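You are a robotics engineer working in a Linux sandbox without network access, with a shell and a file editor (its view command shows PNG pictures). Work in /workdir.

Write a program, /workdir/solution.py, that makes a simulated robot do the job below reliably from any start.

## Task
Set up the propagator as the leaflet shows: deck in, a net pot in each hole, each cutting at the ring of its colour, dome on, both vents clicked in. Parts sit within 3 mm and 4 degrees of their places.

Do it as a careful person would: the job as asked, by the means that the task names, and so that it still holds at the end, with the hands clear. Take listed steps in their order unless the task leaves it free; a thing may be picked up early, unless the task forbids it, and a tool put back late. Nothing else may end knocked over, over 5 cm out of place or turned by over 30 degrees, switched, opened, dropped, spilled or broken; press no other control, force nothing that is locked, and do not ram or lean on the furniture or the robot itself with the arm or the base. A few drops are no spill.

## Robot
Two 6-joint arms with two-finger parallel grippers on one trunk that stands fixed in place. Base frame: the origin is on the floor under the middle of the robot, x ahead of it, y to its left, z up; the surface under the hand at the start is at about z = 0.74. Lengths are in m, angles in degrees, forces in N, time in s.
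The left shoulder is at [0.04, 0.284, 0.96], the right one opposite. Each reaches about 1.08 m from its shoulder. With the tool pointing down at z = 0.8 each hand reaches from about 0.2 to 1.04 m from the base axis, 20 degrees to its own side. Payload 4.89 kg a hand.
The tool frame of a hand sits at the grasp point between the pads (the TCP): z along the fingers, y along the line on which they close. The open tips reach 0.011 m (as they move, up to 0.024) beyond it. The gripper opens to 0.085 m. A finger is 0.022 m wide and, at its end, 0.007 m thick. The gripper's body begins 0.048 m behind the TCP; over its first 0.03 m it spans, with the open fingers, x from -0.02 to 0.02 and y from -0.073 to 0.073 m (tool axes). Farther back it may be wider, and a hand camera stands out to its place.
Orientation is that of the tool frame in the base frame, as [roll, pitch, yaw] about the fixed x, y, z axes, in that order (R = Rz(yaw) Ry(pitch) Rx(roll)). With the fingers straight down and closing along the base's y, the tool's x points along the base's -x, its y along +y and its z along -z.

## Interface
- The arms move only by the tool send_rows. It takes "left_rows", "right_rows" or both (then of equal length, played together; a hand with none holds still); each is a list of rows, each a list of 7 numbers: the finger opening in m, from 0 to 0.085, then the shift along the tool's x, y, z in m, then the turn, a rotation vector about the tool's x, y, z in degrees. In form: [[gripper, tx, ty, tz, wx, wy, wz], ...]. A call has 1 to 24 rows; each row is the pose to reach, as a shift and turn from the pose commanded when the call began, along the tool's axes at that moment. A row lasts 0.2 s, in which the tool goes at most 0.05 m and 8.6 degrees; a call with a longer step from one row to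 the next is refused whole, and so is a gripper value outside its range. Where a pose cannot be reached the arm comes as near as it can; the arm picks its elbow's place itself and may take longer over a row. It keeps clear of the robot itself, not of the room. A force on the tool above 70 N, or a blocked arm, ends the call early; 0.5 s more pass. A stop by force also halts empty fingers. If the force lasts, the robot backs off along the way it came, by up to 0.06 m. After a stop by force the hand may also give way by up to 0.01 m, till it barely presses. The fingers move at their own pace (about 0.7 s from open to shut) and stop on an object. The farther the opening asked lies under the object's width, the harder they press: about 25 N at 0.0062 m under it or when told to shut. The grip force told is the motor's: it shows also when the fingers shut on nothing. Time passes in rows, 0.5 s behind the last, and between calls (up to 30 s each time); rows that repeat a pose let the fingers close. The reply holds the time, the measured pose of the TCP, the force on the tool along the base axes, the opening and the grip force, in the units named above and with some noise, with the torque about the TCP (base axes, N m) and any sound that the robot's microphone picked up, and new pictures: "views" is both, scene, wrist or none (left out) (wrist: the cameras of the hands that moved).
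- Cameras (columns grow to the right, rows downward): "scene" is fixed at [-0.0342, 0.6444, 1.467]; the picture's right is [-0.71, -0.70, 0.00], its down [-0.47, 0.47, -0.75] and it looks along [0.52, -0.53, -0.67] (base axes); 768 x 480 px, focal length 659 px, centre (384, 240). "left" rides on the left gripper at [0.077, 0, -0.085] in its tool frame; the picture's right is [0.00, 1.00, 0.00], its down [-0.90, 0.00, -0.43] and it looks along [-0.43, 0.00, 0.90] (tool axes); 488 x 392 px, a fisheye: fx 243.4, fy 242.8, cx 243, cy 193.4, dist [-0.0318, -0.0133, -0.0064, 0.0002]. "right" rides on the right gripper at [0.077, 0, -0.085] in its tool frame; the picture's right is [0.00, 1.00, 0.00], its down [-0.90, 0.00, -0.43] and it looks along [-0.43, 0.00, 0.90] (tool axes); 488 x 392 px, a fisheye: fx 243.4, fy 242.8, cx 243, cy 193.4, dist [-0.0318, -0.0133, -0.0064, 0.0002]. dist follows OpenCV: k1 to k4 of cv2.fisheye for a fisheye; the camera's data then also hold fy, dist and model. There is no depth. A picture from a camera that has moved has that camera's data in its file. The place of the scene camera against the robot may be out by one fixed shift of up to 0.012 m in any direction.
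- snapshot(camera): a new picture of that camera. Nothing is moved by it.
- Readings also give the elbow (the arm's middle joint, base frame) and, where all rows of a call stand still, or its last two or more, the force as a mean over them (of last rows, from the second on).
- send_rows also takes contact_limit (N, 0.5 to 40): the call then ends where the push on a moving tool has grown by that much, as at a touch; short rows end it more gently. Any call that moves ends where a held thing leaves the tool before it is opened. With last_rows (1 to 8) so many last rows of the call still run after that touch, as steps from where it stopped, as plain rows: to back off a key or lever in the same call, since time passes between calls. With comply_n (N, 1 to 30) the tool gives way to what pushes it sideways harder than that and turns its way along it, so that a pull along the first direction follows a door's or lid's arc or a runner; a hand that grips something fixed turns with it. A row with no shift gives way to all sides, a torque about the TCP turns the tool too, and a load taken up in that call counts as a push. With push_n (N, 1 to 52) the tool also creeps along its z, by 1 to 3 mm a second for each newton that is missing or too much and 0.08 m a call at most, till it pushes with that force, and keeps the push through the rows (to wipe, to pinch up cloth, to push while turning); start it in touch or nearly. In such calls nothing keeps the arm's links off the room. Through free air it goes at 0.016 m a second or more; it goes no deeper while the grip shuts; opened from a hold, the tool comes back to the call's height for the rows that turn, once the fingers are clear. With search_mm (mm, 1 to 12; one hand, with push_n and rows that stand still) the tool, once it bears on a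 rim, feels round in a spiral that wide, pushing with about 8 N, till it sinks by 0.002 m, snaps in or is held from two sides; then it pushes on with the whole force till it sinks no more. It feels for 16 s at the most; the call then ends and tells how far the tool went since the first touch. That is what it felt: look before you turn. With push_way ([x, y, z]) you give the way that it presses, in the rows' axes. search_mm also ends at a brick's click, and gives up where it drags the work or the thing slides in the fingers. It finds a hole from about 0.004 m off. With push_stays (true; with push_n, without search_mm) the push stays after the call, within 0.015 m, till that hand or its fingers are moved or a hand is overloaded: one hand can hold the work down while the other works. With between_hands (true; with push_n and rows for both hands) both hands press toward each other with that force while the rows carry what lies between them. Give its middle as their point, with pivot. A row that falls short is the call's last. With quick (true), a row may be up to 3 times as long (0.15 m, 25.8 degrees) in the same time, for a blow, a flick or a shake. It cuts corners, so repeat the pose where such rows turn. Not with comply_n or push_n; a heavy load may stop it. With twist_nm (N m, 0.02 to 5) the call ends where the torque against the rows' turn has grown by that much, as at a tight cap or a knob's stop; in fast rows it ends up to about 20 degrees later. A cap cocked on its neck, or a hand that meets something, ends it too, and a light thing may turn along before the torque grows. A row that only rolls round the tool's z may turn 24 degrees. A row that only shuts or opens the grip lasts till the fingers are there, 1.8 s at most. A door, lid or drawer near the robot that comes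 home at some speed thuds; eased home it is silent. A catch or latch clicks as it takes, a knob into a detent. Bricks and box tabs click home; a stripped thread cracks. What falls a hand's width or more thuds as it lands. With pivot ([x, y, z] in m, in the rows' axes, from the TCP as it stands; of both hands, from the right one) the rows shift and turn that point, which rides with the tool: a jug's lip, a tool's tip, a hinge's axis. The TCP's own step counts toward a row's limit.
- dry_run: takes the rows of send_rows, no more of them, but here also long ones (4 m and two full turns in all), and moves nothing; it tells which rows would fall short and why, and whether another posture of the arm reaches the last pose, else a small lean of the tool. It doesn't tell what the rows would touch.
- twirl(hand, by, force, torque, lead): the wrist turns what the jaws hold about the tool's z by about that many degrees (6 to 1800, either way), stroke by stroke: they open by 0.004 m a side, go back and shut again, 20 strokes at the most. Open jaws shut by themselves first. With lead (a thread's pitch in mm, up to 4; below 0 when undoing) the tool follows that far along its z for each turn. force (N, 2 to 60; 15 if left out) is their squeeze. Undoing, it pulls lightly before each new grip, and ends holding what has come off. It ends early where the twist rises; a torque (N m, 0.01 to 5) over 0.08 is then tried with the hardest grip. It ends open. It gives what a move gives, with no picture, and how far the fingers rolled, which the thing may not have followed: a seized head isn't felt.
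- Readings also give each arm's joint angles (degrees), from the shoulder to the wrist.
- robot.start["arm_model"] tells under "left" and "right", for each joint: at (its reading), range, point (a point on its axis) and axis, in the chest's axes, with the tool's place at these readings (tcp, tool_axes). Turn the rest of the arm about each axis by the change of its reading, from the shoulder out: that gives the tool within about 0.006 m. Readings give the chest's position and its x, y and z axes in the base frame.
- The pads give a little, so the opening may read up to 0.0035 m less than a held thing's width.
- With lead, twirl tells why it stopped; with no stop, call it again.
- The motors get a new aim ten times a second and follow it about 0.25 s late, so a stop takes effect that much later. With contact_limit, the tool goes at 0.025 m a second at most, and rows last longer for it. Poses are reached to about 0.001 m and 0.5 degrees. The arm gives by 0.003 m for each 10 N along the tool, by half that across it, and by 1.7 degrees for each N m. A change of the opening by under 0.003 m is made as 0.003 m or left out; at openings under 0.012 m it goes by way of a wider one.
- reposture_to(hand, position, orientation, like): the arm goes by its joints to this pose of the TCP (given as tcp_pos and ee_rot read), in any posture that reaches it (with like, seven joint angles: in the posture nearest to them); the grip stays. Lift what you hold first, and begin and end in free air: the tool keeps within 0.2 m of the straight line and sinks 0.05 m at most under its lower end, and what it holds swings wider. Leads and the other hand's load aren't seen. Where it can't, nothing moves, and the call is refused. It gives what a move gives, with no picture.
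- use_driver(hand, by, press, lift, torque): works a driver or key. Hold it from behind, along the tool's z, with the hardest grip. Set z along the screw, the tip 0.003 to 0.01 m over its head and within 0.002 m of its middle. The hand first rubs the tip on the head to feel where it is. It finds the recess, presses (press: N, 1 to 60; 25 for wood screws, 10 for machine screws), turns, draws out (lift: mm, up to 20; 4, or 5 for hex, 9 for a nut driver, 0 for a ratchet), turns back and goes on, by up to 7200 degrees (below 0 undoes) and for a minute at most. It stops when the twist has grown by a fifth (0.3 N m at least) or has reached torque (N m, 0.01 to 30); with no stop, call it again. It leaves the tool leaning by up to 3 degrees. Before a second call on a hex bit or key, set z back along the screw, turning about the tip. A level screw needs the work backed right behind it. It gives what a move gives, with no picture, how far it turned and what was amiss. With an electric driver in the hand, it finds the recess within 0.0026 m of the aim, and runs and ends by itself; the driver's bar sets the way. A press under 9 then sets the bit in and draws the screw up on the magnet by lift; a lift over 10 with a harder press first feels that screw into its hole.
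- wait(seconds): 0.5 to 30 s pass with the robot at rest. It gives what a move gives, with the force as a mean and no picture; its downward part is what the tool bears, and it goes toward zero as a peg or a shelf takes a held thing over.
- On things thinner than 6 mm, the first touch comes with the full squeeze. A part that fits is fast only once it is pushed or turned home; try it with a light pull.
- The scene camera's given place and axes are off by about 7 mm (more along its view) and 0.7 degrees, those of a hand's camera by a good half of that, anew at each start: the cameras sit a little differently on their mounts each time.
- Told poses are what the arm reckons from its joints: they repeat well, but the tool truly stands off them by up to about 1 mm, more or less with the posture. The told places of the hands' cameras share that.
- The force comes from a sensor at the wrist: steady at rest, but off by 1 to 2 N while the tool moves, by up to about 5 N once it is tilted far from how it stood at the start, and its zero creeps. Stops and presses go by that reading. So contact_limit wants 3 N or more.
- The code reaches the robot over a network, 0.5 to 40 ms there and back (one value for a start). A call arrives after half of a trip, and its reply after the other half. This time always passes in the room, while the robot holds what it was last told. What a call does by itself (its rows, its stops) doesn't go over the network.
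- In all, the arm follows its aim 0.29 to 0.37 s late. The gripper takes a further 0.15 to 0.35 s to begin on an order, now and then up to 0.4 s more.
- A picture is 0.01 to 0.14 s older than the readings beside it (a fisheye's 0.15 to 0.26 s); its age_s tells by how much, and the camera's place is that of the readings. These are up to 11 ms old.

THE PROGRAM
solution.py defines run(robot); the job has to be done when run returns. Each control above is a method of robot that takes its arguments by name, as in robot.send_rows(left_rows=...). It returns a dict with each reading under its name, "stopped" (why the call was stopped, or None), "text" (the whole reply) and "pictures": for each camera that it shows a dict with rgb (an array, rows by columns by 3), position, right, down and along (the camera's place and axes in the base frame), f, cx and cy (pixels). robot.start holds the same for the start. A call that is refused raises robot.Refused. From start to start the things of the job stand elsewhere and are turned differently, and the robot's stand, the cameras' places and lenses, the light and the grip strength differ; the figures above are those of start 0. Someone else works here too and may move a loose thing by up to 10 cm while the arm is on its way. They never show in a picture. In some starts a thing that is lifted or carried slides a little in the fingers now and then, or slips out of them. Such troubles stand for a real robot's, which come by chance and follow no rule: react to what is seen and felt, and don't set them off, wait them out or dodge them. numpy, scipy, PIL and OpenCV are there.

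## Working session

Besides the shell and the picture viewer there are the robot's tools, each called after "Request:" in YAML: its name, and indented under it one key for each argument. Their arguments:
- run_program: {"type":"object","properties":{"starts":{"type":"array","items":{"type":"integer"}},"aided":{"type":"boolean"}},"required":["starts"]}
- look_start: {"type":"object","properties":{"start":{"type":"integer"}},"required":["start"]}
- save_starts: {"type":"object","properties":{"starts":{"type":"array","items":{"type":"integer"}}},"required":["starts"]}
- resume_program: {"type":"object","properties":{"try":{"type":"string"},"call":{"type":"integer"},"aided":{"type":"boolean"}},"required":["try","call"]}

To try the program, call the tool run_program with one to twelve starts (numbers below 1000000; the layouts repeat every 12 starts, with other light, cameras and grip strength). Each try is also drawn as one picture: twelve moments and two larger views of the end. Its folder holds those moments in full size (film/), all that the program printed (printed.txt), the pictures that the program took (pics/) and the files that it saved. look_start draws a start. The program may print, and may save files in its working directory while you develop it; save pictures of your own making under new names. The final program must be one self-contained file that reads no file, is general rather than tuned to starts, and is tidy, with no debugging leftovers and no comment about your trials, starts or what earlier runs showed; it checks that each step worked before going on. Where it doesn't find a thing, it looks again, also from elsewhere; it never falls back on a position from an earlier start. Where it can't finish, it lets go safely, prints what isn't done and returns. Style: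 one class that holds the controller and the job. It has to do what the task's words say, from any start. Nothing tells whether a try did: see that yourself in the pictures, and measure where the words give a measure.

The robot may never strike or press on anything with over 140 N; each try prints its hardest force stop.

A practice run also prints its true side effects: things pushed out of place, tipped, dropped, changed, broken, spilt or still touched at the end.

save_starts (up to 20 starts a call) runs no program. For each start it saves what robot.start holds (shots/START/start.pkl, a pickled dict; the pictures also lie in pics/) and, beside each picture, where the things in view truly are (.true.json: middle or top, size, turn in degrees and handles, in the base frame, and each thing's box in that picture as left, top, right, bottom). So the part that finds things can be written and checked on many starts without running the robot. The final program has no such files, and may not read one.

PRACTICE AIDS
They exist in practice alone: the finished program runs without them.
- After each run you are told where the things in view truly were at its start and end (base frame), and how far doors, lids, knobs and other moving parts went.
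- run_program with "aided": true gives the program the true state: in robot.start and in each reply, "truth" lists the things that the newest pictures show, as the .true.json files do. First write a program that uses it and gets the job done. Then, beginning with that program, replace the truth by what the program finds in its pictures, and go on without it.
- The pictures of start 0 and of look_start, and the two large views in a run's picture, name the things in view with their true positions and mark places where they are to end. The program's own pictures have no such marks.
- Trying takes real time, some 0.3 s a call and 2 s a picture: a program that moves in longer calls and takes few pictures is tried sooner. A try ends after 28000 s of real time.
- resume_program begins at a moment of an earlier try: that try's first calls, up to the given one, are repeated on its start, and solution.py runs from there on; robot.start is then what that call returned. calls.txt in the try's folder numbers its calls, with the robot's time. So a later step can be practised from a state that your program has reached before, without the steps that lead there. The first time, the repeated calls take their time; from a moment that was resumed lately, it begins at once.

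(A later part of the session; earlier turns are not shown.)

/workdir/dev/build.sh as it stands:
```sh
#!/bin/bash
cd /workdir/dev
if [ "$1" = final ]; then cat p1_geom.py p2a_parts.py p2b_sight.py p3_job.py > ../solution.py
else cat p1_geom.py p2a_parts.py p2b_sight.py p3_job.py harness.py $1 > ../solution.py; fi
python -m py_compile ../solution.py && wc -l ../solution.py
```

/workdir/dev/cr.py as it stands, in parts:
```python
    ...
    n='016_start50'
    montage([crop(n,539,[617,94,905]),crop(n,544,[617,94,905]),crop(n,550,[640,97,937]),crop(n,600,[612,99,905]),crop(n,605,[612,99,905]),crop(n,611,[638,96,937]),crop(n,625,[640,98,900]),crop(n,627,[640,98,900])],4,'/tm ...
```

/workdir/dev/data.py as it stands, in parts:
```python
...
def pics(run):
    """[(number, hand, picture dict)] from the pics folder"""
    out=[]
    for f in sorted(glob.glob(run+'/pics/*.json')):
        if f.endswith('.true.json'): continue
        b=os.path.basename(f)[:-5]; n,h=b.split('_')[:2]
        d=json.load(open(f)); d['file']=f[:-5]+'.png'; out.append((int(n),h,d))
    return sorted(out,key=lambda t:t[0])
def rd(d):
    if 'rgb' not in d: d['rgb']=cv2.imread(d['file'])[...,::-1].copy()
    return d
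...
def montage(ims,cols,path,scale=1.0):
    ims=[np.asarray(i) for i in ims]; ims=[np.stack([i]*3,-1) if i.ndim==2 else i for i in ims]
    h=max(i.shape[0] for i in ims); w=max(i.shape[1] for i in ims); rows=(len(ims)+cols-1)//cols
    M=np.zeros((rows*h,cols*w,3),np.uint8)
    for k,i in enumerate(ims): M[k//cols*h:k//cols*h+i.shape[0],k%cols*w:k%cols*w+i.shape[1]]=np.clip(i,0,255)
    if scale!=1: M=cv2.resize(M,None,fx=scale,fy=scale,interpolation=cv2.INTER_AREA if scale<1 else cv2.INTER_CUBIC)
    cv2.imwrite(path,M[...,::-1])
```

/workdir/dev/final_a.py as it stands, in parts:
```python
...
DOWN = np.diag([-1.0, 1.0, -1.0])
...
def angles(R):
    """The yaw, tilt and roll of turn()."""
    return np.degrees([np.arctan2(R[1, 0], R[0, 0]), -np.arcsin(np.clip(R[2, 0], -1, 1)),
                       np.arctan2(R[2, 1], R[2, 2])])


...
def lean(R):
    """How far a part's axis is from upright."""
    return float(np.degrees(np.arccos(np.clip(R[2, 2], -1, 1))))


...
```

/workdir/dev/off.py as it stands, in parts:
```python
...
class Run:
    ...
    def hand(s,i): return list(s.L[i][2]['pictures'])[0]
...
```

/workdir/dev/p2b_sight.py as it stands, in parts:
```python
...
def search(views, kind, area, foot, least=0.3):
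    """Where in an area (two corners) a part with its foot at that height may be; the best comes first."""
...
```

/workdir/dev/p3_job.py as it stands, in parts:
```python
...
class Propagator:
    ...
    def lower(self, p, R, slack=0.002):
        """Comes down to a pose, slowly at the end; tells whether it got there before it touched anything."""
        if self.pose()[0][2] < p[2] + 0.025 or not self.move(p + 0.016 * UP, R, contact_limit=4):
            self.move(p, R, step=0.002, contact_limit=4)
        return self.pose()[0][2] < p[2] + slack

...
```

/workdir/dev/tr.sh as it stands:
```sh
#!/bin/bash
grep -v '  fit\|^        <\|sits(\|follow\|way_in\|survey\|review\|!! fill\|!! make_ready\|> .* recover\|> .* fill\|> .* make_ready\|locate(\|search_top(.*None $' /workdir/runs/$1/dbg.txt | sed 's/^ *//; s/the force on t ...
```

Request:
run_program:
  starts: [96,97,98,99,100,101,102,103,104,105,106,107]

```text
start 96: the program ran to its end; ended at 734 s after 400 calls; force stops 0; side effects: none; picture: runs/022_start96/film.png
truly, at the start (base frame, m): green propagator base middle [0.59, 0.04, 0.777], turned -90.0 degrees; grey cell deck middle [0.595, -0.225, 0.762], turned -90.0 degrees; black net pot middle [0.507, 0.5, 0.758], turned -10.0 degrees; lime cutting middle [0.47, -0.146, 0.801], turned 83.0 degrees; black net pot middle [0.372, 0.397, 0.768], turned 83.0 degrees; lime cutting middle [0.404, -0.374, 0.801], turned -53.0 degrees; black net pot middle [0.435, 0.299, 0.768], turned -90.0 degrees; marbled cutting middle [0.374, -0.035, 0.801], turned -93.0 degrees; black net pot middle [0.479, 0.241, 0.768], turned -88.0 degrees; marbled cutting middle [0.398, -0.219, 0.801], turned 133.0 degrees; black net pot middle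 [0.384, 0.18, 0.768], turned 91.0 degrees; purple cutting middle [0.435, -0.089, 0.801], turned 0.0 degrees; black net pot middle [0.435, 0.11, 0.768], turned -90.0 degrees; purple cutting middle [0.381, -0.288, 0.801], turned -73.0 degrees; clear propagator dome middle [0.595, 0.305, 0.809], turned -90.0 degrees; orange air vent middle [0.46, 0.042, 0.758], turned -90.0 degrees
truly, at the end (base frame, m): green propagator base middle [0.59, 0.04, 0.777], turned -90.0 degrees; grey cell deck middle [0.591, 0.039, 0.804], turned -90.0 degrees; black net pot middle [0.557, -0.021, 0.779], turned 4.0 degrees; lime cutting middle [0.623, 0.1, 0.816], turned 2.0 degrees; black net pot middle [0.624, -0.02, 0.779], turned 105.0 degrees; lime cutting middle [0.557, 0.099, 0.816], turned 5.0 degrees; black net pot middle [0.557, 0.039, 0.779], turned -35.0 degrees; marbled cutting middle [0.625, 0.04, 0.816], turned -42.0 degrees; black net pot middle [0.557, 0.099, 0.779], turned -112.0 degrees; marbled cutting middle [0.558, 0.04, 0.816], turned 158.0 degrees; black net pot middle [0.624, 0.04, 0.779], turned 148.0 degrees; purple cutting middle [0.624, -0.02, 0.816], turned -53.0 degrees; black net pot middle [0.623, 0.1, 0.779], turned 5.0 degrees; purple cutting middle [0.557, -0.02, 0.816], turned 33.0 degrees; clear propagator dome middle [0.59, 0.039, 0.856], turned -90.0 degrees; orange air vent middle [0.59, -0.019, 0.897], turned -150.0 degrees
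The propagator is set up.

start 97: the program ran to its end; ended at 798 s after 425 calls; force stops 0; side effects: none; picture: runs/022_start97/film.png
truly, at the start (base frame, m): green propagator base middle [0.54, 0.09, 0.777], turned -90.0 degrees; grey cell deck middle [0.545, -0.175, 0.762], turned -90.0 degrees; black net pot middle [0.48, 0.495, 0.768], turned 106.0 degrees; lime cutting middle [0.33, -0.096, 0.801], turned -97.0 degrees; black net pot middle [0.359, 0.435, 0.768], turned 28.0 degrees; lime cutting middle [0.379, -0.389, 0.756], turned 170.0 degrees; black net pot middle [0.323, 0.326, 0.768], turned -81.0 degrees; marbled cutting middle [0.385, 0.025, 0.801], turned 0.0 degrees; black net pot middle [0.385, 0.286, 0.768], turned -90.0 degrees; marbled cutting middle [0.332, -0.168, 0.801], turned 42.0 degrees; black net pot middle [0.395, 0.224, 0.768], turned 2.0 degrees; purple cutting middle [0.385, -0.039, 0.801], turned 0.0 degrees; black net pot middle [0.326, 0.172, 0.768], turned 179.0 degrees; purple cutting middle [0.385, -0.231, 0.801], turned 0.0 degrees; clear propagator dome middle [0.565, 0.318, 0.809], turned -147.0 degrees; orange air vent middle [0.428, 0.138, 0.758], turned 125.0 degrees
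truly, at the end (base frame, m): green propagator base middle [0.54, 0.09, 0.777], turned -90.0 degrees; grey cell deck middle [0.541, 0.09, 0.804], turned -90.0 degrees; black net pot middle [0.508, 0.03, 0.779], turned -154.0 degrees; lime cutting middle [0.575, 0.151, 0.816], turned 32.0 degrees; black net pot middle [0.575, 0.03, 0.779], turned 48.0 degrees; lime cutting middle [0.508, 0.151, 0.816], turned 136.0 degrees; black net pot middle [0.509, 0.091, 0.779], turned -21.0 degrees; marbled cutting middle [0.575, 0.091, 0.816], turned -68.0 degrees; black net pot middle [0.575, 0.09, 0.779], turned -47.0 degrees; marbled cutting middle [0.508, 0.09, 0.816], turned 22.0 degrees; black net pot middle [0.574, 0.15, 0.779], turned 106.0 degrees; purple cutting middle [0.574, 0.03, 0.816], turned 12.0 degrees; black net pot middle [0.508, 0.151, 0.779], turned -161.0 degrees; purple cutting middle [0.508, 0.03, 0.816], turned 42.0 degrees; clear propagator dome middle [0.541, 0.09, 0.856], turned 90.0 degrees; orange air vent middle [0.541, 0.032, 0.897], turned 155.0 degrees
The propagator is set up.

start 98: the program ran to its end; ended at 1193 s after 685 calls; force stops 0; side effects: none; picture: runs/022_start98/film.png
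truly, at the start (base frame, m): green propagator base middle [0.64, 0.04, 0.777], turned -90.0 degrees; grey cell deck middle [0.645, -0.225, 0.762], turned -90.0 degrees; black net pot middle [0.507, 0.441, 0.768], turned 34.0 degrees; lime cutting middle [0.543, -0.181, 0.801], turned 92.0 degrees; black net pot middle [0.43, 0.364, 0.768], turned -150.0 degrees; lime cutting middle [0.476, -0.438, 0.756], turned -6.0 degrees; black net pot middle [0.485, 0.299, 0.768], turned -90.0 degrees; marbled cutting middle [0.514, -0.071, 0.801], turned 92.0 degrees; black net pot middle [0.485, 0.236, 0.768], turned -90.0 degrees; marbled cutting middle [0.444, -0.197, 0.801], turned -165.0 degrees; black net pot middle [0.434, 0.171, 0.768], turned 177.0 degrees; purple cutting middle [0.442, -0.126, 0.801], turned -153.0 degrees; black net pot middle [0.485, 0.11, 0.768], turned -90.0 degrees; purple cutting middle [0.427, -0.33, 0.801], turned -33.0 degrees; clear propagator dome middle [0.641, 0.284, 0.809], turned 33.0 degrees; orange air vent middle [0.488, 0.053, 0.758], turned -105.0 degrees
truly, at the end (base frame, m): green propagator base middle [0.64, 0.04, 0.777], turned -90.0 degrees; grey cell deck middle [0.641, 0.041, 0.804], turned -90.0 degrees; black net pot middle [0.608, -0.019, 0.779], turned 137.0 degrees; lime cutting middle [0.675, 0.101, 0.816], turned 146.0 degrees; black net pot middle [0.675, -0.018, 0.779], turned -130.0 degrees; lime cutting middle [0.609, 0.102, 0.816], turned 11.0 degrees; black net pot middle [0.608, 0.042, 0.779], turned -34.0 degrees; marbled cutting middle [0.675, 0.041, 0.816], turned 39.0 degrees; black net pot middle [0.674, 0.041, 0.779], turned -146.0 degrees; marbled cutting middle [0.608, 0.042, 0.816], turned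 140.0 degrees; black net pot middle [0.609, 0.102, 0.779], turned -151.0 degrees; purple cutting middle [0.675, -0.018, 0.816], turned 135.0 degrees; black net pot middle [0.675, 0.102, 0.779], turned 4.0 degrees; purple cutting middle [0.609, -0.019, 0.816], turned 31.0 degrees; clear propagator dome middle [0.639, 0.039, 0.856], turned -90.0 degrees; orange air vent middle [0.639, -0.019, 0.897], turned -79.0 degrees
the deck: stopped in row 5 (right hand): the held thing left the tool; the commanded pose is now the measured one
the deck: stopped in row 3 (right hand): the held thing left the tool; the commanded pose is now the measured one
the deck: the deck does not go into the base
the deck: the deck does not go into the base
vent 1: the vent is not where it was
The propagator is set up.

start 99: the program ran to its end; ended at 769 s after 435 calls; force stops 0; side effects: none; picture: runs/022_start99/film.png
truly, at the start (base frame, m): green propagator base middle [0.54, -0.01, 0.777], turned -90.0 degrees; grey cell deck middle [0.545, -0.275, 0.762], turned -90.0 degrees; black net pot middle [0.471, 0.384, 0.768], turned -151.0 degrees; lime cutting middle [0.442, -0.228, 0.801], turned 83.0 degrees; black net pot middle [0.342, 0.264, 0.768], turned -12.0 degrees; lime cutting middle [0.385, -0.395, 0.801], turned 0.0 degrees; black net pot middle [0.429, 0.232, 0.768], turned 71.0 degrees; marbled cutting middle [0.349, -0.064, 0.801], turned -64.0 degrees; black net pot middle [0.281, 0.167, 0.756], turned -80.0 degrees; marbled cutting middle [0.385, -0.267, 0.801], turned 0.0 degrees; black net pot middle [0.394, 0.146, 0.768], turned -61.0 degrees; purple cutting middle [0.419, -0.139, 0.801], turned -165.0 degrees; black net pot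 middle [0.385, 0.06, 0.768], turned -90.0 degrees; purple cutting middle [0.333, -0.336, 0.801], turned 174.0 degrees; clear propagator dome middle [0.575, 0.223, 0.809], turned -117.0 degrees; orange air vent middle [0.41, -0.008, 0.758], turned -90.0 degrees
truly, at the end (base frame, m): green propagator base middle [0.54, -0.01, 0.777], turned -90.0 degrees; grey cell deck middle [0.541, -0.01, 0.804], turned -90.0 degrees; black net pot middle [0.573, -0.071, 0.779], turned -132.0 degrees; lime cutting middle [0.574, 0.049, 0.816], turned 13.0 degrees; black net pot middle [0.508, -0.011, 0.779], turned 46.0 degrees; lime cutting middle [0.508, 0.048, 0.816], turned 4.0 degrees; black net pot middle [0.573, -0.011, 0.779], turned 133.0 degrees; marbled cutting middle [0.573, -0.011, 0.816], turned -39.0 degrees; black net pot middle [0.508, -0.071, 0.779], turned -73.0 degrees; marbled cutting middle [0.508, -0.011, 0.816], turned -39.0 degrees; black net pot middle [0.508, 0.049, 0.779], turned -41.0 degrees; purple cutting middle [0.574, -0.071, 0.816], turned 120.0 degrees; black net pot middle [0.574, 0.049, 0.779], turned 6.0 degrees; purple cutting middle [0.508, -0.071, 0.816], turned -149.0 degrees; clear propagator dome middle [0.541, -0.011, 0.856], turned -90.0 degrees; orange air vent middle [0.541, -0.069, 0.897], turned -150.0 degrees
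The propagator is set up.

start 100: the program ran to its end; ended at 749 s after 409 calls; force stops 0; side effects: none; picture: runs/022_start100/film.png
truly, at the start (base frame, m): green propagator base middle [0.59, -0.01, 0.777], turned -90.0 degrees; grey cell deck middle [0.595, -0.275, 0.762], turned -90.0 degrees; black net pot middle [0.418, 0.404, 0.768], turned 108.0 degrees; lime cutting middle [0.435, -0.203, 0.801], turned 0.0 degrees; black net pot middle [0.435, 0.336, 0.768], turned 67.0 degrees; lime cutting middle [0.47, -0.415, 0.801], turned -31.0 degrees; black net pot middle [0.375, 0.248, 0.768], turned -15.0 degrees; marbled cutting middle [0.38, -0.063, 0.801], turned -79.0 degrees; black net pot middle [0.442, 0.125, 0.768], turned 176.0 degrees; marbled cutting middle [0.382, -0.273, 0.801], turned 49.0 degrees; black net pot middle [0.372, 0.103, 0.768], turned -125.0 degrees; purple cutting middle [0.468, -0.123, 0.801], turned -40.0 degrees; black net pot middle [0.435, 0.06, 0.768], turned -90.0 degrees; purple cutting middle [0.473, -0.292, 0.801], turned 156.0 degrees; clear propagator dome middle [0.616, 0.26, 0.809], turned 51.0 degrees; orange air vent middle [0.46, -0.008, 0.758], turned -90.0 degrees
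truly, at the end (base frame, m): green propagator base middle [0.59, -0.01, 0.777], turned -90.0 degrees; grey cell deck middle [0.591, -0.009, 0.804], turned -90.0 degrees; black net pot middle [0.557, -0.07, 0.779], turned -150.0 degrees; lime cutting middle [0.624, 0.051, 0.816], turned 26.0 degrees; black net pot middle [0.623, -0.069, 0.779], turned 87.0 degrees; lime cutting middle [0.557, 0.051, 0.816], turned 2.0 degrees; black net pot middle [0.558, -0.01, 0.779], turned 43.0 degrees; marbled cutting middle [0.623, -0.009, 0.816], turned -38.0 degrees; black net pot middle [0.557, 0.051, 0.779], turned 176.0 degrees; marbled cutting middle [0.557, -0.009, 0.816], turned -36.0 degrees; black net pot middle [0.623, -0.01, 0.779], turned -69.0 degrees; purple cutting middle [0.623, -0.069, 0.816], turned -58.0 degrees; black net pot middle [0.623, 0.051, 0.779], turned -25.0 degrees; purple cutting middle [0.557, -0.071, 0.816], turned -149.0 degrees; clear propagator dome middle [0.59, -0.011, 0.856], turned 90.0 degrees; orange air vent middle [0.591, -0.069, 0.897], turned -150.0 degrees
the pot for lime ring 1: the pot is not where it was
The propagator is set up.

start 101: the program ran to its end; ended at 789 s after 418 calls; force stops 0; side effects: none; picture: runs/022_start101/film.png
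truly, at the start (base frame, m): green propagator base middle [0.632, -0.052, 0.777], turned 95.0 degrees; grey cell deck middle [0.645, -0.375, 0.762], turned -90.0 degrees; black net pot middle [0.498, 0.303, 0.768], turned -82.0 degrees; lime cutting middle [0.534, -0.296, 0.801], turned 132.0 degrees; black net pot middle [0.43, 0.276, 0.768], turned 121.0 degrees; lime cutting middle [0.529, -0.594, 0.756], turned -7.0 degrees; black net pot middle [0.452, 0.132, 0.768], turned -86.0 degrees; marbled cutting middle [0.485, -0.175, 0.801], turned 0.0 degrees; black net pot middle [0.562, 0.095, 0.768], turned -87.0 degrees; marbled cutting middle [0.485, -0.367, 0.801], turned 0.0 degrees; black net pot middle [0.485, 0.023, 0.768], turned -90.0 degrees; purple cutting middle [0.55, -0.22, 0.801], turned 79.0 degrees; black net pot middle [0.455, -0.043, 0.768], turned 97.0 degrees; purple cutting middle [0.502, -0.467, 0.801], turned -125.0 degrees; clear propagator dome middle [0.686, 0.185, 0.809], turned -97.0 degrees; orange air vent middle [0.51, -0.108, 0.758], turned -90.0 degrees
truly, at the end (base frame, m): green propagator base middle [0.632, -0.052, 0.777], turned 95.0 degrees; grey cell deck middle [0.632, -0.052, 0.804], turned -86.0 degrees; black net pot middle [0.668, -0.109, 0.779], turned -90.0 degrees; lime cutting middle [0.66, 0.011, 0.816], turned 176.0 degrees; black net pot middle [0.603, -0.114, 0.779], turned -139.0 degrees; lime cutting middle [0.594, 0.005, 0.816], turned 180.0 degrees; black net pot middle [0.599, -0.055, 0.779], turned -28.0 degrees; marbled cutting middle [0.665, -0.049, 0.816], turned -32.0 degrees; black net pot middle [0.659, 0.011, 0.779], turned -101.0 degrees; marbled cutting middle [0.599, -0.054, 0.816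], turned -34.0 degrees; black net pot middle [0.593, 0.005, 0.779], turned -65.0 degrees; purple cutting middle [0.668, -0.109, 0.816], turned -44.0 degrees; black net pot middle [0.665, -0.049, 0.779], turned 155.0 degrees; purple cutting middle [0.603, -0.114, 0.816], turned -153.0 degrees; clear propagator dome middle [0.631, -0.051, 0.856], turned 95.0 degrees; orange air vent middle [0.626, 0.007, 0.897], turned -20.0 degrees
The propagator is set up.

start 102: the program ran to its end; ended at 823 s after 451 calls; force stops 0; side effects: none; picture: runs/022_start102/film.png
truly, at the start (base frame, m): green propagator base middle [0.558, 0.01, 0.777], turned -84.0 degrees; grey cell deck middle [0.545, -0.275, 0.762], turned -90.0 degrees; black net pot middle [0.356, 0.397, 0.768], turned -81.0 degrees; lime cutting middle [0.385, -0.203, 0.801], turned 0.0 degrees; black net pot middle [0.385, 0.312, 0.768], turned -90.0 degrees; lime cutting middle [0.393, -0.486, 0.756], turned -164.0 degrees; black net pot middle [0.328, 0.249, 0.768], turned 102.0 degrees; marbled cutting middle [0.326, -0.071, 0.801], turned 135.0 degrees; black net pot middle [0.385, 0.186, 0.768], turned -90.0 degrees; marbled cutting middle [0.337, -0.306, 0.801], turned -148.0 degrees; black net pot middle [0.426, 0.118, 0.768], turned 123.0 degrees; purple cutting middle [0.43, -0.145, 0.801], turned -4.0 degrees; black net pot middle [0.281, 0.1, 0.756], turned -109.0 degrees; purple cutting middle [0.417, -0.339, 0.801], turned -122.0 degrees; clear propagator dome middle [0.57, 0.256, 0.809], turned 13.0 degrees; orange air vent middle [0.417, 0.015, 0.758], turned -68.0 degrees
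truly, at the end (base frame, m): green propagator base middle [0.558, 0.01, 0.777], turned -84.0 degrees; grey cell deck middle [0.557, 0.01, 0.804], turned -84.0 degrees; black net pot middle [0.595, -0.047, 0.779], turned -62.0 degrees; lime cutting middle [0.584, 0.074, 0.816], turned -5.0 degrees; black net pot middle [0.523, 0.008, 0.779], turned -33.0 degrees; lime cutting middle [0.517, 0.066, 0.816], turned -39.0 degrees; black net pot middle [0.589, 0.014, 0.779], turned 162.0 degrees; marbled cutting middle [0.589, 0.014, 0.816], turned -151.0 degrees; black net pot middle [0.517, 0.066, 0.779], turned -64.0 degrees; marbled cutting middle [0.523, 0.008, 0.816], turned -143.0 degrees; black net pot middle [0.584, 0.073, 0.779], turned -131.0 degrees; purple cutting middle [0.595, -0.047, 0.816], turned -31.0 degrees; black net pot middle [0.53, -0.052, 0.779], turned 95.0 degrees; purple cutting middle [0.529, -0.052, 0.816], turned -132.0 degrees; clear propagator dome middle [0.557, 0.011, 0.856], turned -84.0 degrees; orange air vent middle [0.551, 0.069, 0.897], turned 52.0 degrees
The propagator is set up.

start 103: the program ran to its end; ended at 725 s after 401 calls; force stops 0; side effects: none; picture: runs/022_start103/film.png
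truly, at the start (base frame, m): green propagator base middle [0.671, -0.034, 0.777], turned 89.0 degrees; grey cell deck middle [0.648, -0.292, 0.762], turned -114.0 degrees; black net pot middle [0.423, 0.419, 0.768], turned 149.0 degrees; lime cutting middle [0.43, -0.188, 0.801], turned 141.0 degrees; black net pot middle [0.465, 0.326, 0.768], turned -89.0 degrees; lime cutting middle [0.503, -0.483, 0.757], turned 175.0 degrees; black net pot middle [0.417, 0.231, 0.768], turned -70.0 degrees; marbled cutting middle [0.468, -0.061, 0.801], turned 1.0 degrees; black net pot middle [0.483, 0.158, 0.768], turned 36.0 degrees; marbled cutting middle [0.47, -0.253, 0.801], turned 1.0 degrees; black net pot middle [0.413, 0.135, 0.768], turned -177.0 degrees; purple cutting middle [0.469, -0.125, 0.801], turned 1.0 degrees; black net pot middle [0.467, 0.074, 0.768], turned -89.0 degrees; purple cutting middle [0.429, -0.311, 0.801], turned -124.0 degrees; clear propagator dome middle [0.659, 0.3, 0.809], turned -180.0 degrees; orange air vent middle [0.493, 0.007, 0.758], turned -89.0 degrees
truly, at the end (base frame, m): green propagator base middle [0.671, -0.034, 0.777], turned 89.0 degrees; grey cell deck middle [0.672, -0.034, 0.804], turned -91.0 degrees; black net pot middle [0.637, -0.094, 0.779], turned -107.0 degrees; lime cutting middle [0.706, 0.026, 0.816], turned 163.0 degrees; black net pot middle [0.704, -0.095, 0.779], turned -74.0 degrees; lime cutting middle [0.64, 0.028, 0.816], turned 135.0 degrees; black net pot middle [0.638, -0.034, 0.779], turned -8.0 degrees; marbled cutting middle [0.704, -0.034, 0.816], turned -4.0 degrees; black net pot middle [0.64, 0.027, 0.779], turned 30.0 degrees; marbled cutting middle [0.638, -0.034, 0.816],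 turned 34.0 degrees; black net pot middle [0.705, -0.034, 0.779], turned -113.0 degrees; purple cutting middle [0.705, -0.095, 0.816], turned -41.0 degrees; black net pot middle [0.706, 0.025, 0.779], turned 6.0 degrees; purple cutting middle [0.637, -0.093, 0.816], turned -140.0 degrees; clear propagator dome middle [0.671, -0.034, 0.856], turned -91.0 degrees; orange air vent middle [0.67, -0.092, 0.897], turned -109.0 degrees
The propagator is set up.

start 104: the program ran to its end; ended at 735 s after 410 calls; force stops 0; side effects: none; picture: runs/022_start104/film.png
truly, at the start (base frame, m): green propagator base middle [0.691, -0.082, 0.777], turned -90.0 degrees; grey cell deck middle [0.697, -0.347, 0.762], turned -90.0 degrees; black net pot middle [0.482, 0.305, 0.768], turned 90.0 degrees; lime cutting middle [0.581, -0.289, 0.801], turned -14.0 degrees; black net pot middle [0.505, 0.222, 0.768], turned 95.0 degrees; lime cutting middle [0.479, -0.489, 0.801], turned -22.0 degrees; black net pot middle [0.497, 0.164, 0.768], turned 2.0 degrees; marbled cutting middle [0.536, -0.148, 0.801], turned 0.0 degrees; black net pot middle [0.471, 0.072, 0.768], turned -127.0 degrees; marbled cutting middle [0.536, -0.34, 0.801], turned 0.0 degrees; black net pot middle [0.535, 0.05, 0.768], turned -90.0 degrees; purple cutting middle [0.536, -0.212, 0.801], turned 0.0 degrees; black net pot middle [0.535, -0.013, 0.768], turned -90.0 degrees; purple cutting middle [0.537, -0.404, 0.801], turned 0.0 degrees; clear propagator dome middle [0.72, 0.204, 0.809], turned -36.0 degrees; orange air vent middle [0.538, -0.085, 0.758], turned 48.0 degrees
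truly, at the end (base frame, m): green propagator base middle [0.691, -0.082, 0.777], turned -90.0 degrees; grey cell deck middle [0.692, -0.083, 0.804], turned -90.0 degrees; black net pot middle [0.659, -0.143, 0.779], turned -175.0 degrees; lime cutting middle [0.725, -0.023, 0.816], turned 25.0 degrees; black net pot middle [0.726, -0.142, 0.779], turned 111.0 degrees; lime cutting middle [0.658, -0.024, 0.816], turned 10.0 degrees; black net pot middle [0.659, -0.084, 0.779], turned 67.0 degrees; marbled cutting middle [0.726, -0.082, 0.816], turned -61.0 degrees; black net pot middle [0.725, -0.083, 0.779], turned -72.0 degrees; marbled cutting middle [0.66, -0.084, 0.816], turned -63.0 degrees; black net pot middle [0.658, -0.023, 0.779], turned -74.0 degrees; purple cutting middle [0.725, -0.142, 0.816], turned -60.0 degrees; black net pot middle [0.725, -0.023, 0.779], turned 6.0 degrees; purple cutting middle [0.659, -0.143, 0.816], turned 35.0 degrees; clear propagator dome middle [0.692, -0.081, 0.856], turned -90.0 degrees; orange air vent middle [0.692, -0.139, 0.897], turned 48.0 degrees
the deck: the deck is not where it was
The propagator is set up.

start 105: the program ran to its end; ended at 713 s after 402 calls; force stops 0; side effects: none; picture: runs/022_start105/film.png
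truly, at the start (base frame, m): green propagator base middle [0.561, 0.007, 0.777], turned -86.0 degrees; grey cell deck middle [0.54, -0.227, 0.762], turned -90.0 degrees; black net pot middle [0.429, 0.507, 0.758], turned -5.0 degrees; lime cutting middle [0.331, -0.162, 0.801], turned -108.0 degrees; black net pot middle [0.377, 0.359, 0.768], turned -90.0 degrees; lime cutting middle [0.335, -0.365, 0.801], turned -27.0 degrees; black net pot middle [0.33, 0.294, 0.768], turned -176.0 degrees; marbled cutting middle [0.337, -0.022, 0.801], turned 90.0 degrees; black net pot middle [0.377, 0.233, 0.768], turned -90.0 degrees; marbled cutting middle [0.414, -0.203, 0.801], turned -160.0 degrees; black net pot middle [0.378, 0.17, 0.768], turned -90.0 degrees; purple cutting middle [0.323, -0.1, 0.801], turned -174.0 degrees; black net pot middle [0.378, 0.107, 0.768], turned -90.0 degrees; purple cutting middle [0.349, -0.265, 0.801], turned -85.0 degrees; clear propagator dome middle [0.525, 0.276, 0.809], turned 167.0 degrees; orange air vent middle [0.426, 0.04, 0.758], turned -22.0 degrees
truly, at the end (base frame, m): green propagator base middle [0.561, 0.007, 0.777], turned -86.0 degrees; grey cell deck middle [0.561, 0.006, 0.804], turned -86.0 degrees; black net pot middle [0.532, -0.056, 0.779], turned 7.0 degrees; lime cutting middle [0.589, 0.068, 0.816], turned 161.0 degrees; black net pot middle [0.598, -0.052, 0.779], turned -63.0 degrees; lime cutting middle [0.523, 0.063, 0.816], turned -4.0 degrees; black net pot middle [0.528, 0.004, 0.779], turned -114.0 degrees; marbled cutting middle [0.592, 0.008, 0.816], turned -155.0 degrees; black net pot middle [0.593, 0.008, 0.779], turned -73.0 degrees; marbled cutting middle [0.527, 0.003, 0.816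], turned 145.0 degrees; black net pot middle [0.523, 0.064, 0.779], turned -73.0 degrees; purple cutting middle [0.598, -0.052, 0.816], turned 132.0 degrees; black net pot middle [0.59, 0.068, 0.779], turned 6.0 degrees; purple cutting middle [0.531, -0.056, 0.816], turned 40.0 degrees; clear propagator dome middle [0.562, 0.006, 0.856], turned 94.0 degrees; orange air vent middle [0.566, -0.051, 0.897], turned -82.0 degrees
The propagator is set up.

start 106: the program ran to its end; ended at 784 s after 426 calls; force stops 0; side effects: none; picture: runs/022_start106/film.png
truly, at the start (base frame, m): green propagator base middle [0.7, 0.002, 0.777], turned -91.0 degrees; grey cell deck middle [0.663, -0.272, 0.762], turned -100.0 degrees; black net pot middle [0.502, 0.415, 0.768], turned -78.0 degrees; lime cutting middle [0.479, -0.192, 0.801], turned -103.0 degrees; black net pot middle [0.447, 0.329, 0.758], turned 87.0 degrees; lime cutting middle [0.48, -0.401, 0.801], turned 110.0 degrees; black net pot middle [0.579, 0.229, 0.768], turned 0.0 degrees; marbled cutting middle [0.48, -0.106, 0.801], turned -170.0 degrees; black net pot middle [0.489, 0.186, 0.768], turned -96.0 degrees; marbled cutting middle [0.54, -0.252, 0.801], turned -1.0 degrees; black net pot middle [0.556, 0.162, 0.768], turned -163.0 degrees; purple cutting middle [0.543, -0.124, 0.801], turned -1.0 degrees; black net pot middle [0.433, 0.102, 0.756], turned 89.0 degrees; purple cutting middle [0.539, -0.316, 0.801], turned -1.0 degrees; clear propagator dome middle [0.738, 0.239, 0.809], turned 57.0 degrees; orange air vent middle [0.556, 0.064, 0.758], turned -71.0 degrees
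truly, at the end (base frame, m): green propagator base middle [0.7, 0.002, 0.777], turned -91.0 degrees; grey cell deck middle [0.701, 0.001, 0.804], turned -91.0 degrees; black net pot middle [0.668, 0.003, 0.779], turned -18.0 degrees; lime cutting middle [0.734, 0.062, 0.816], turned 150.0 degrees; black net pot middle [0.666, -0.058, 0.779], turned -138.0 degrees; lime cutting middle [0.669, 0.063, 0.816], turned 135.0 degrees; black net pot middle [0.669, 0.062, 0.779], turned 22.0 degrees; marbled cutting middle [0.733, 0.002, 0.816], turned -160.0 degrees; black net pot middle [0.733, 0.001, 0.779], turned -36.0 degrees; marbled cutting middle [0.668, 0.003, 0.816], turned 0.0 degrees; black net pot middle [0.734, 0.061, 0.779], turned -68.0 degrees; purple cutting middle [0.733, -0.058, 0.816], turned -53.0 degrees; black net pot middle [0.733, -0.059, 0.779], turned 105.0 degrees; purple cutting middle [0.666, -0.058, 0.816], turned 45.0 degrees; clear propagator dome middle [0.699, 0.003, 0.856], turned 89.0 degrees; orange air vent middle [0.698, -0.055, 0.897], turned -70.0 degrees
The propagator is set up.

start 107: the program ran to its end; ended at 844 s after 466 calls; force stops 0; side effects: none; picture: runs/022_start107/film.png
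truly, at the start (base frame, m): green propagator base middle [0.69, 0.09, 0.777], turned -90.0 degrees; grey cell deck middle [0.695, -0.175, 0.762], turned -90.0 degrees; black net pot middle [0.61, 0.558, 0.758], turned 14.0 degrees; lime cutting middle [0.573, -0.096, 0.801], turned -49.0 degrees; black net pot middle [0.481, 0.444, 0.768], turned 12.0 degrees; lime cutting middle [0.506, -0.39, 0.757], turned -168.0 degrees; black net pot middle [0.511, 0.369, 0.768], turned 132.0 degrees; marbled cutting middle [0.535, 0.025, 0.801], turned 0.0 degrees; black net pot middle [0.495, 0.289, 0.768], turned 80.0 degrees; marbled cutting middle [0.481, -0.134, 0.801], turned -5.0 degrees; black net pot middle [0.585, 0.262, 0.768], turned -28.0 degrees; purple cutting middle [0.482, -0.057, 0.801], turned 81.0 degrees; black net pot middle [0.535, 0.16, 0.768], turned -90.0 degrees; purple cutting middle [0.535, -0.231, 0.801], turned 0.0 degrees; clear propagator dome middle [0.695, 0.355, 0.809], turned -90.0 degrees; orange air vent middle [0.56, 0.092, 0.758], turned -90.0 degrees
truly, at the end (base frame, m): green propagator base middle [0.69, 0.09, 0.777], turned -90.0 degrees; grey cell deck middle [0.69, 0.09, 0.804], turned -90.0 degrees; black net pot middle [0.657, 0.032, 0.779], turned 42.0 degrees; lime cutting middle [0.724, 0.151, 0.816], turned 31.0 degrees; black net pot middle [0.722, 0.031, 0.779], turned 31.0 degrees; lime cutting middle [0.657, 0.15, 0.816], turned 9.0 degrees; black net pot middle [0.656, 0.091, 0.779], turned -171.0 degrees; marbled cutting middle [0.723, 0.091, 0.816], turned -33.0 degrees; black net pot middle [0.723, 0.09, 0.779], turned 144.0 degrees; marbled cutting middle [0.656, 0.091, 0.816], turned -67.0 degrees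; black net pot middle [0.657, 0.151, 0.779], turned -45.0 degrees; purple cutting middle [0.722, 0.031, 0.816], turned -48.0 degrees; black net pot middle [0.724, 0.15, 0.779], turned 6.0 degrees; purple cutting middle [0.657, 0.032, 0.816], turned 35.0 degrees; clear propagator dome middle [0.69, 0.09, 0.856], turned -90.0 degrees; orange air vent middle [0.69, 0.032, 0.897], turned -150.0 degrees
the deck: stopped in row 3 (right hand): the held thing left the tool; the commanded pose is now the measured one
The propagator is set up.
```

View /workdir/runs/022_start98/film.png

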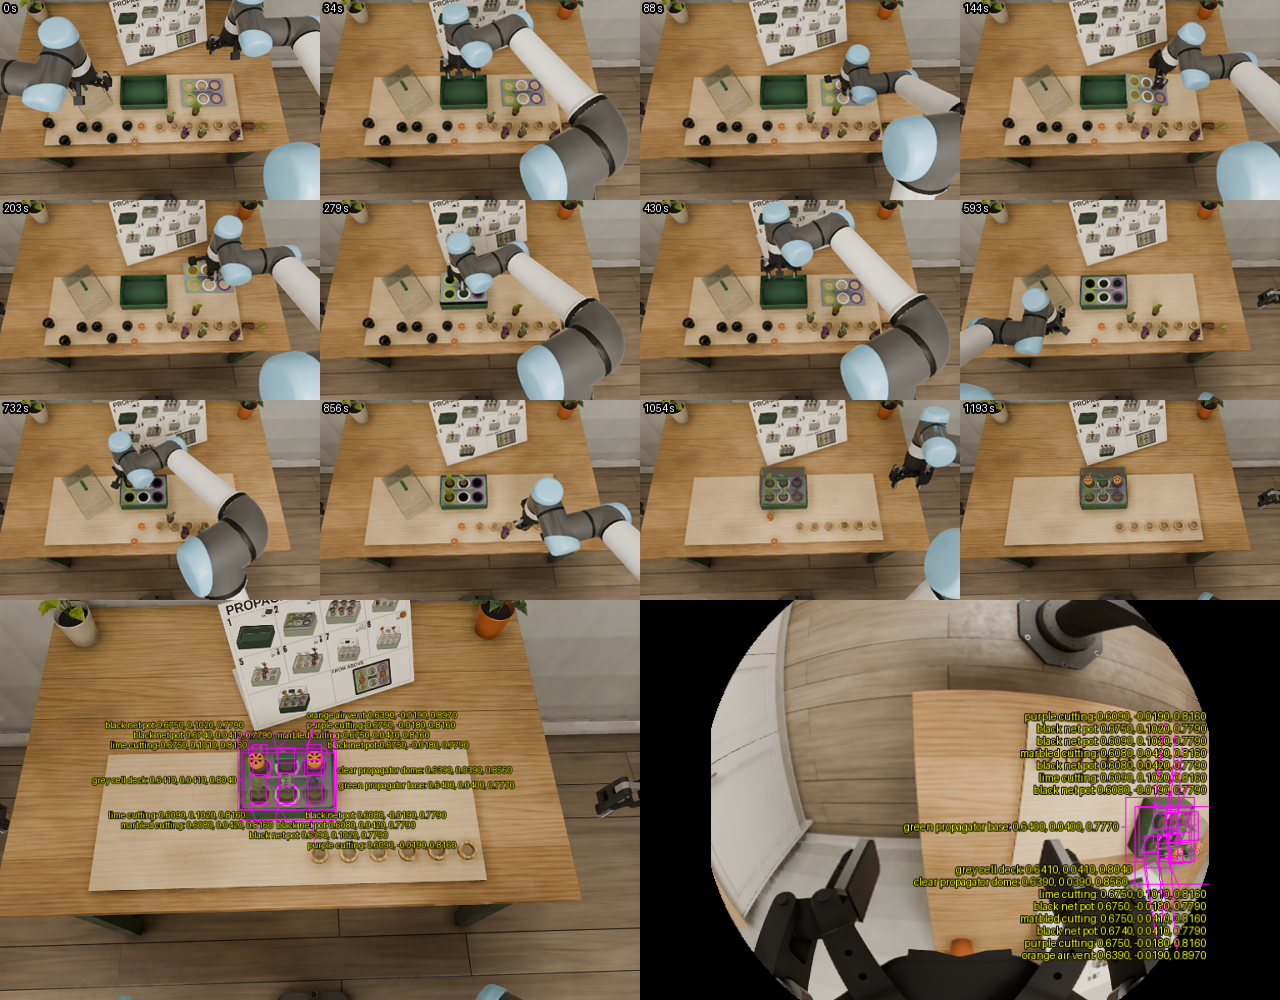

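```bash
cd /workdir/runs/022_start98; ls; ls film; ls pics | head -5; ls pics | wc -l; ls pics | tail -4; grep -v 'send_rows$' calls.txt | head -20
```

```text
calls.txt
film
film.png
pics
printed.txt
solution.py
00_0s.png
01_34s.png
02_88s.png
03_144s.png
04_203s.png
05_279s.png
06_430s.png
07_593s.png
08_732s.png
09_856s.png
10_1054s.png
11_1193s.png
000_left.json
000_left.png
000_right.json
000_right.png
000_scene.json
354
741_right.json
741_right.png
743_right.json
743_right.png
```

```bash
cd /workdir/dev; cat > endm.py <<'EOF'
import sys,glob
from data import *
ims=[]
for d in sorted(glob.glob('/workdir/runs/%s_start*'%sys.argv[1]),key=lambda s:int(s.split('start')[1])):
    P=[p for p in pics(d) if p[1]!='scene']; im=rd(P[-2][2])['rgb'][95:275,135:355]
    im=cv2.resize(im,None,fx=1.4,fy=1.4,interpolation=cv2.INTER_CUBIC); cv2.putText(im,d.split('start')[1],(4,18),0,.6,(255,0,0),2); ims.append(im)
montage(ims,4,'/tmp/m.png')
EOF
python endm.py 022
```

```text
(no output)
```

View /tmp/m.png

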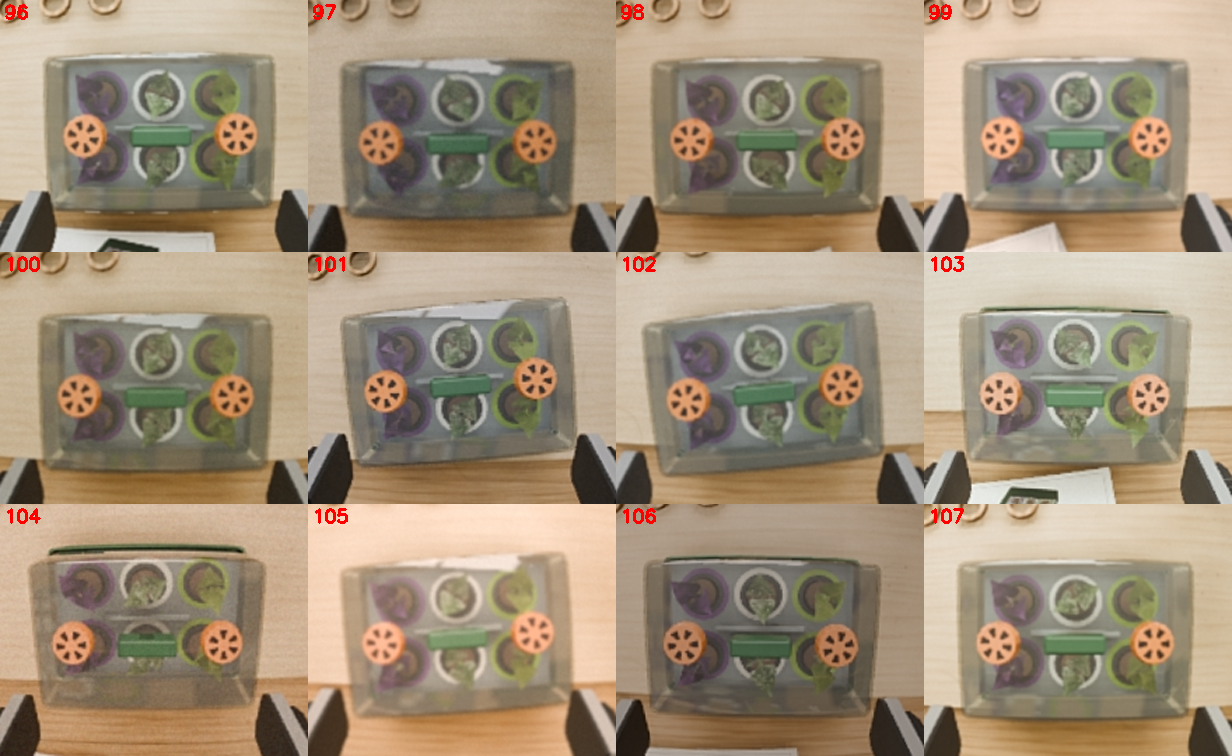

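```bash
cd /workdir/dev; cat > stopdeck.py <<'EOF'

def PRESET(c):
    todo = c.to_do
    c.to_do = lambda: {} if 'deck' in c.assembled else todo()
EOF
./build.sh stopdeck.py
```

```text
1490 ../solution.py
```

Request:
run_program:
  starts: [98]
  aided: true

```text
start 98: the program ran to its end; ended at 117 s after 62 calls; force stops 0; side effects: none; picture: runs/023_start98/film.png
truly, at the start (base frame, m): green propagator base middle [0.64, 0.04, 0.777], turned -90.0 degrees; grey cell deck middle [0.645, -0.225, 0.762], turned -90.0 degrees; black net pot middle [0.507, 0.441, 0.768], turned 34.0 degrees; lime cutting middle [0.543, -0.181, 0.801], turned 92.0 degrees; black net pot middle [0.43, 0.364, 0.768], turned -150.0 degrees; lime cutting middle [0.476, -0.438, 0.756], turned -6.0 degrees; black net pot middle [0.485, 0.299, 0.768], turned -90.0 degrees; marbled cutting middle [0.514, -0.071, 0.801], turned 92.0 degrees; black net pot middle [0.485, 0.236, 0.768], turned -90.0 degrees; marbled cutting middle [0.444, -0.197, 0.801], turned -165.0 degrees; black net pot middle [0.434, 0.171, 0.768], turned 177.0 degrees; purple cutting middle [0.442, -0.126, 0.801], turned -153.0 degrees; black net pot middle [0.485, 0.11, 0.768], turned -90.0 degrees; purple cutting middle [0.427, -0.33, 0.801], turned -33.0 degrees; clear propagator dome middle [0.641, 0.284, 0.809], turned 33.0 degrees; orange air vent middle [0.488, 0.053, 0.758], turned -105.0 degrees
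truly, at the end (base frame, m): green propagator base middle [0.64, 0.04, 0.777], turned -90.0 degrees; grey cell deck middle [0.64, 0.04, 0.804], turned -90.0 degrees; black net pot middle [0.507, 0.441, 0.768], turned 34.0 degrees; lime cutting middle [0.543, -0.181, 0.801], turned 92.0 degrees; black net pot middle [0.43, 0.364, 0.768], turned -150.0 degrees; lime cutting middle [0.476, -0.438, 0.756], turned -6.0 degrees; black net pot middle [0.485, 0.299, 0.768], turned -90.0 degrees; marbled cutting middle [0.514, -0.071, 0.801], turned 92.0 degrees; black net pot middle [0.485, 0.236, 0.768], turned -90.0 degrees; marbled cutting middle [0.444, -0.197, 0.801], turned -165.0 degrees; black net pot middle [0.434, 0.171, 0.768], turned 177.0 degrees; purple cutting middle [0.442, -0.126, 0.801], turned -152.0 degrees; black net pot middle [0.485, 0.11, 0.768], turned -90.0 degrees; purple cutting middle [0.427, -0.33, 0.801], turned -33.0 degrees; clear propagator dome middle [0.641, 0.284, 0.809], turned 34.0 degrees; orange air vent middle [0.488, 0.053, 0.758], turned -105.0 degrees
The propagator is set up.
```

```bash
cd /workdir/dev; ./build.sh final; grep -v '  fit\|^        <\|survey' /workdir/runs/023_start98/dbg.txt | sed 's/^ *//; s/the force on the tool changed by as much as/force/; s/; the commanded.*//' | cut -c1-200 | head -90
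```

```text
1409 ../solution.py
[0 0s] > None begin 
[13] calibrate() = <deck [646.0, -224.5, 749.2] y90.4 l0.2 s0.98 err[1.0, 0.5, 0.7] t0> off [-0.2, 0.2, -1.1, 3.0, 2.2, -3.5] board 0.7492
[19] locate(base) = <base [641.7, 40.3, 749.2] y90.4 l0.0 s0.89 err[1.7, 0.3, 0.7] t0> 
[19 36s] > right put_in_base deck
[23] locate(deck) = <deck [646.2, -224.3, 749.1] y90.4 l0.0 s0.98 err[1.2, 0.7, 0.6] t0> 
[39] locate(base) = <base [641.5, 40.5, 749.2] y90.3 l0.0 s0.99 err[1.5, 0.5, 0.7] t0> 
[39 71s] > right pick <deck [646.2, -224.3, 749.1] y90.4 l0.0 s0.98 err[1.2, 0.7, 0.6] t0> R[-89.6, 0.0, -0.0]
[45] lower() = True [646.3, -224.9, 783.0] f[0.2, -0.4, 0.5] t[0.04, 0.03, 0.01]
[47] pick() = None held <deck [0.1, -0.0, 33.7] y-0.0 l179.8 s1.00> w6.0 -> <deck [646.0, -224.8, 779.3] y89.9 l0.2 s1.00 err[0.0, 0.1, 0.8] t0>
[50] check_hold() = view held <deck [-0.2, 1.1, 34.0] y-0.3 l179.7 s1.00> w6.0 -> <deck [641.5, 39.8, 861.6] y90.6 l0.1 s1.00 err[1.5, -0.2, 0.1] t0>
[53] lower() = True [640.0, 40.9, 825.4] f[0.6, -0.6, 2.1] t[0.29, 0.04, 0.02]
[54] check_hold() = view held <deck [-0.4, 1.0, 34.1] y-0.3 l179.7 s1.00> w6.0 -> <deck [641.0, 40.4, 791.2] y90.1 l0.1 s1.00 err[1.0, 0.4, -0.3] t0>
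[54] follow(base) = True 
[56] release() = <deck [641.0, 40.4, 791.2] y90.1 l0.1 s1.00 err[1.0, 0.4, 0.7] t0> 
[61] locate(deck) = <deck [641.1, 41.1, 791.2] y90.2 l0.0 s0.97 err[1.1, 1.1, 0.7] t0> 
END calls 62 sim 117 s real 175 s
```

```bash
cd /workdir/dev; cat > t.py <<'EOF'
from off import *
P=[p for p in pics('/workdir/runs/022_start98') if p[1]!='scene']
N=np.array([[0,1,0],[-.9,0,-.433],[-.433,0,.9]]).T
for n,h,d in P:
    C=np.array([d['right'],d['down'],d['along']]).T; u,_,vt=np.linalg.svd(C@N.T); R=u@vt; p=np.array(d['position'])-R@[.077,0,-.085]
    if 40<n<330 and p[2]<.93 and abs(lean(R@DOWN))<9: print(n,h[0],(p*1000).round(1),angles(R@DOWN).round(1))
EOF
python t.py; sed -n 1,3p /workdir/runs/022_start98/calls.txt; cat /workdir/runs/022_start98/pics/741_right.json | head -c 700
```

```text
54 r [ 647.3 -224.5  807.9] [-90.    0.1   0.2]
154 r [ 648.7 -225.4  809.6] [89.6  0.2  0.1]
163 r [642.7  40.  896.5] [90.   0.3  0.1]
171 r [642.3  41.3 858.5] [90.1  0.2 -0.1]
179 r [644.2  40.5 859. ] [90.1  0.6 -0.1]
186 r [642.9  39.2 858.6] [90.1  0.7 -0.1]
194 r [645.   39.2 859.3] [90.1  0.1  0.1]
232 r [ 648.9 -224.6  808.7] [89.7  0.1 -0.3]
241 r [642.5  40.7 896.5] [90.1 -0.  -0.3]
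248 r [642.9  41.  858.5] [90.1  0.5 -0.2]
256 r [642.2  42.9 859.3] [90.2  0.3  0.2]
263 r [642.9  44.4 859. ] [89.7  0.5 -0.1]
270 r [643.3  43.7 857.9] [90.2  0.4 -0. ]
308 r [ 648.4 -225.1  808.8] [89.6  0.5 -0.4]
317 r [644.4  40.3 897.2] [90.   0.2  0.2]
321 r [642.3  41.1 824.5] [90.1  0.4 -0.1]
1 2.2 s send_rows
2 4.2 s send_rows
3 5.0 s send_rows
{"position": [0.616, 0.0395, 1.1533], "right": [0.0038, 1.0, 0.0016], "down": [0.9955, -0.0039, 0.0951], "along": [0.0952, 0.0012, -0.9954], "f": 243.4, "cx": 243.0, "cy": 193.4, "fy": 242.8, "dist": [-0.0318, -0.0133, -0.0064, 0.0002], "model": "fisheye", "age_s": 0.227}
```

```bash
cd /workdir/dev; cat > deckstat.py <<'EOF'
import glob,re,sys,numpy as np
rows=[]
for d in sorted(glob.glob('/workdir/runs/0*/dbg.txt')):
    name=d.split('/')[-2]
    if int(name[:3])<14: continue
    T=open(d).read().split('\n'); base=None
    for i,l in enumerate(T):
        m=re.search(r'locate\(base\) = .* err(\[.*?\])',l)
        if m: base=eval(m[1])
        m=re.search(r'pick <deck.* R\[(\S+),',l)
        if m: yaw=float(m[1]); hand=re.search(r'> (\w+) pick',l)[1]
        m=re.search(r'check_hold.*held <deck (\[.*?\]) .*err(\[.*?\])',l)
        if m and base:
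            nxt=next((x for x in T[i+1:] if 'lower()' in x),'')
            h,e=eval(m[1]),eval(m[2])
            print(name,hand[0],'yaw %4.0f'%yaw,'base err',base[:2],'held',h[:2],'deck err',e[:2],'miss',np.round(np.subtract(base,e)[:2],1),'True' in nxt); break
EOF
python deckstat.py
```

```text
Traceback (most recent call last):
  File "/workdir/dev/deckstat.py", line 16, in <module>
    print(name,hand[0],'yaw %4.0f'%yaw,'base err',base[:2],'held',h[:2],'deck err',e[:2],'miss',np.round(np.subtract(base,e)[:2],1),'True' in nxt); break
               ^^^^
NameError: name 'hand' is not defined
```

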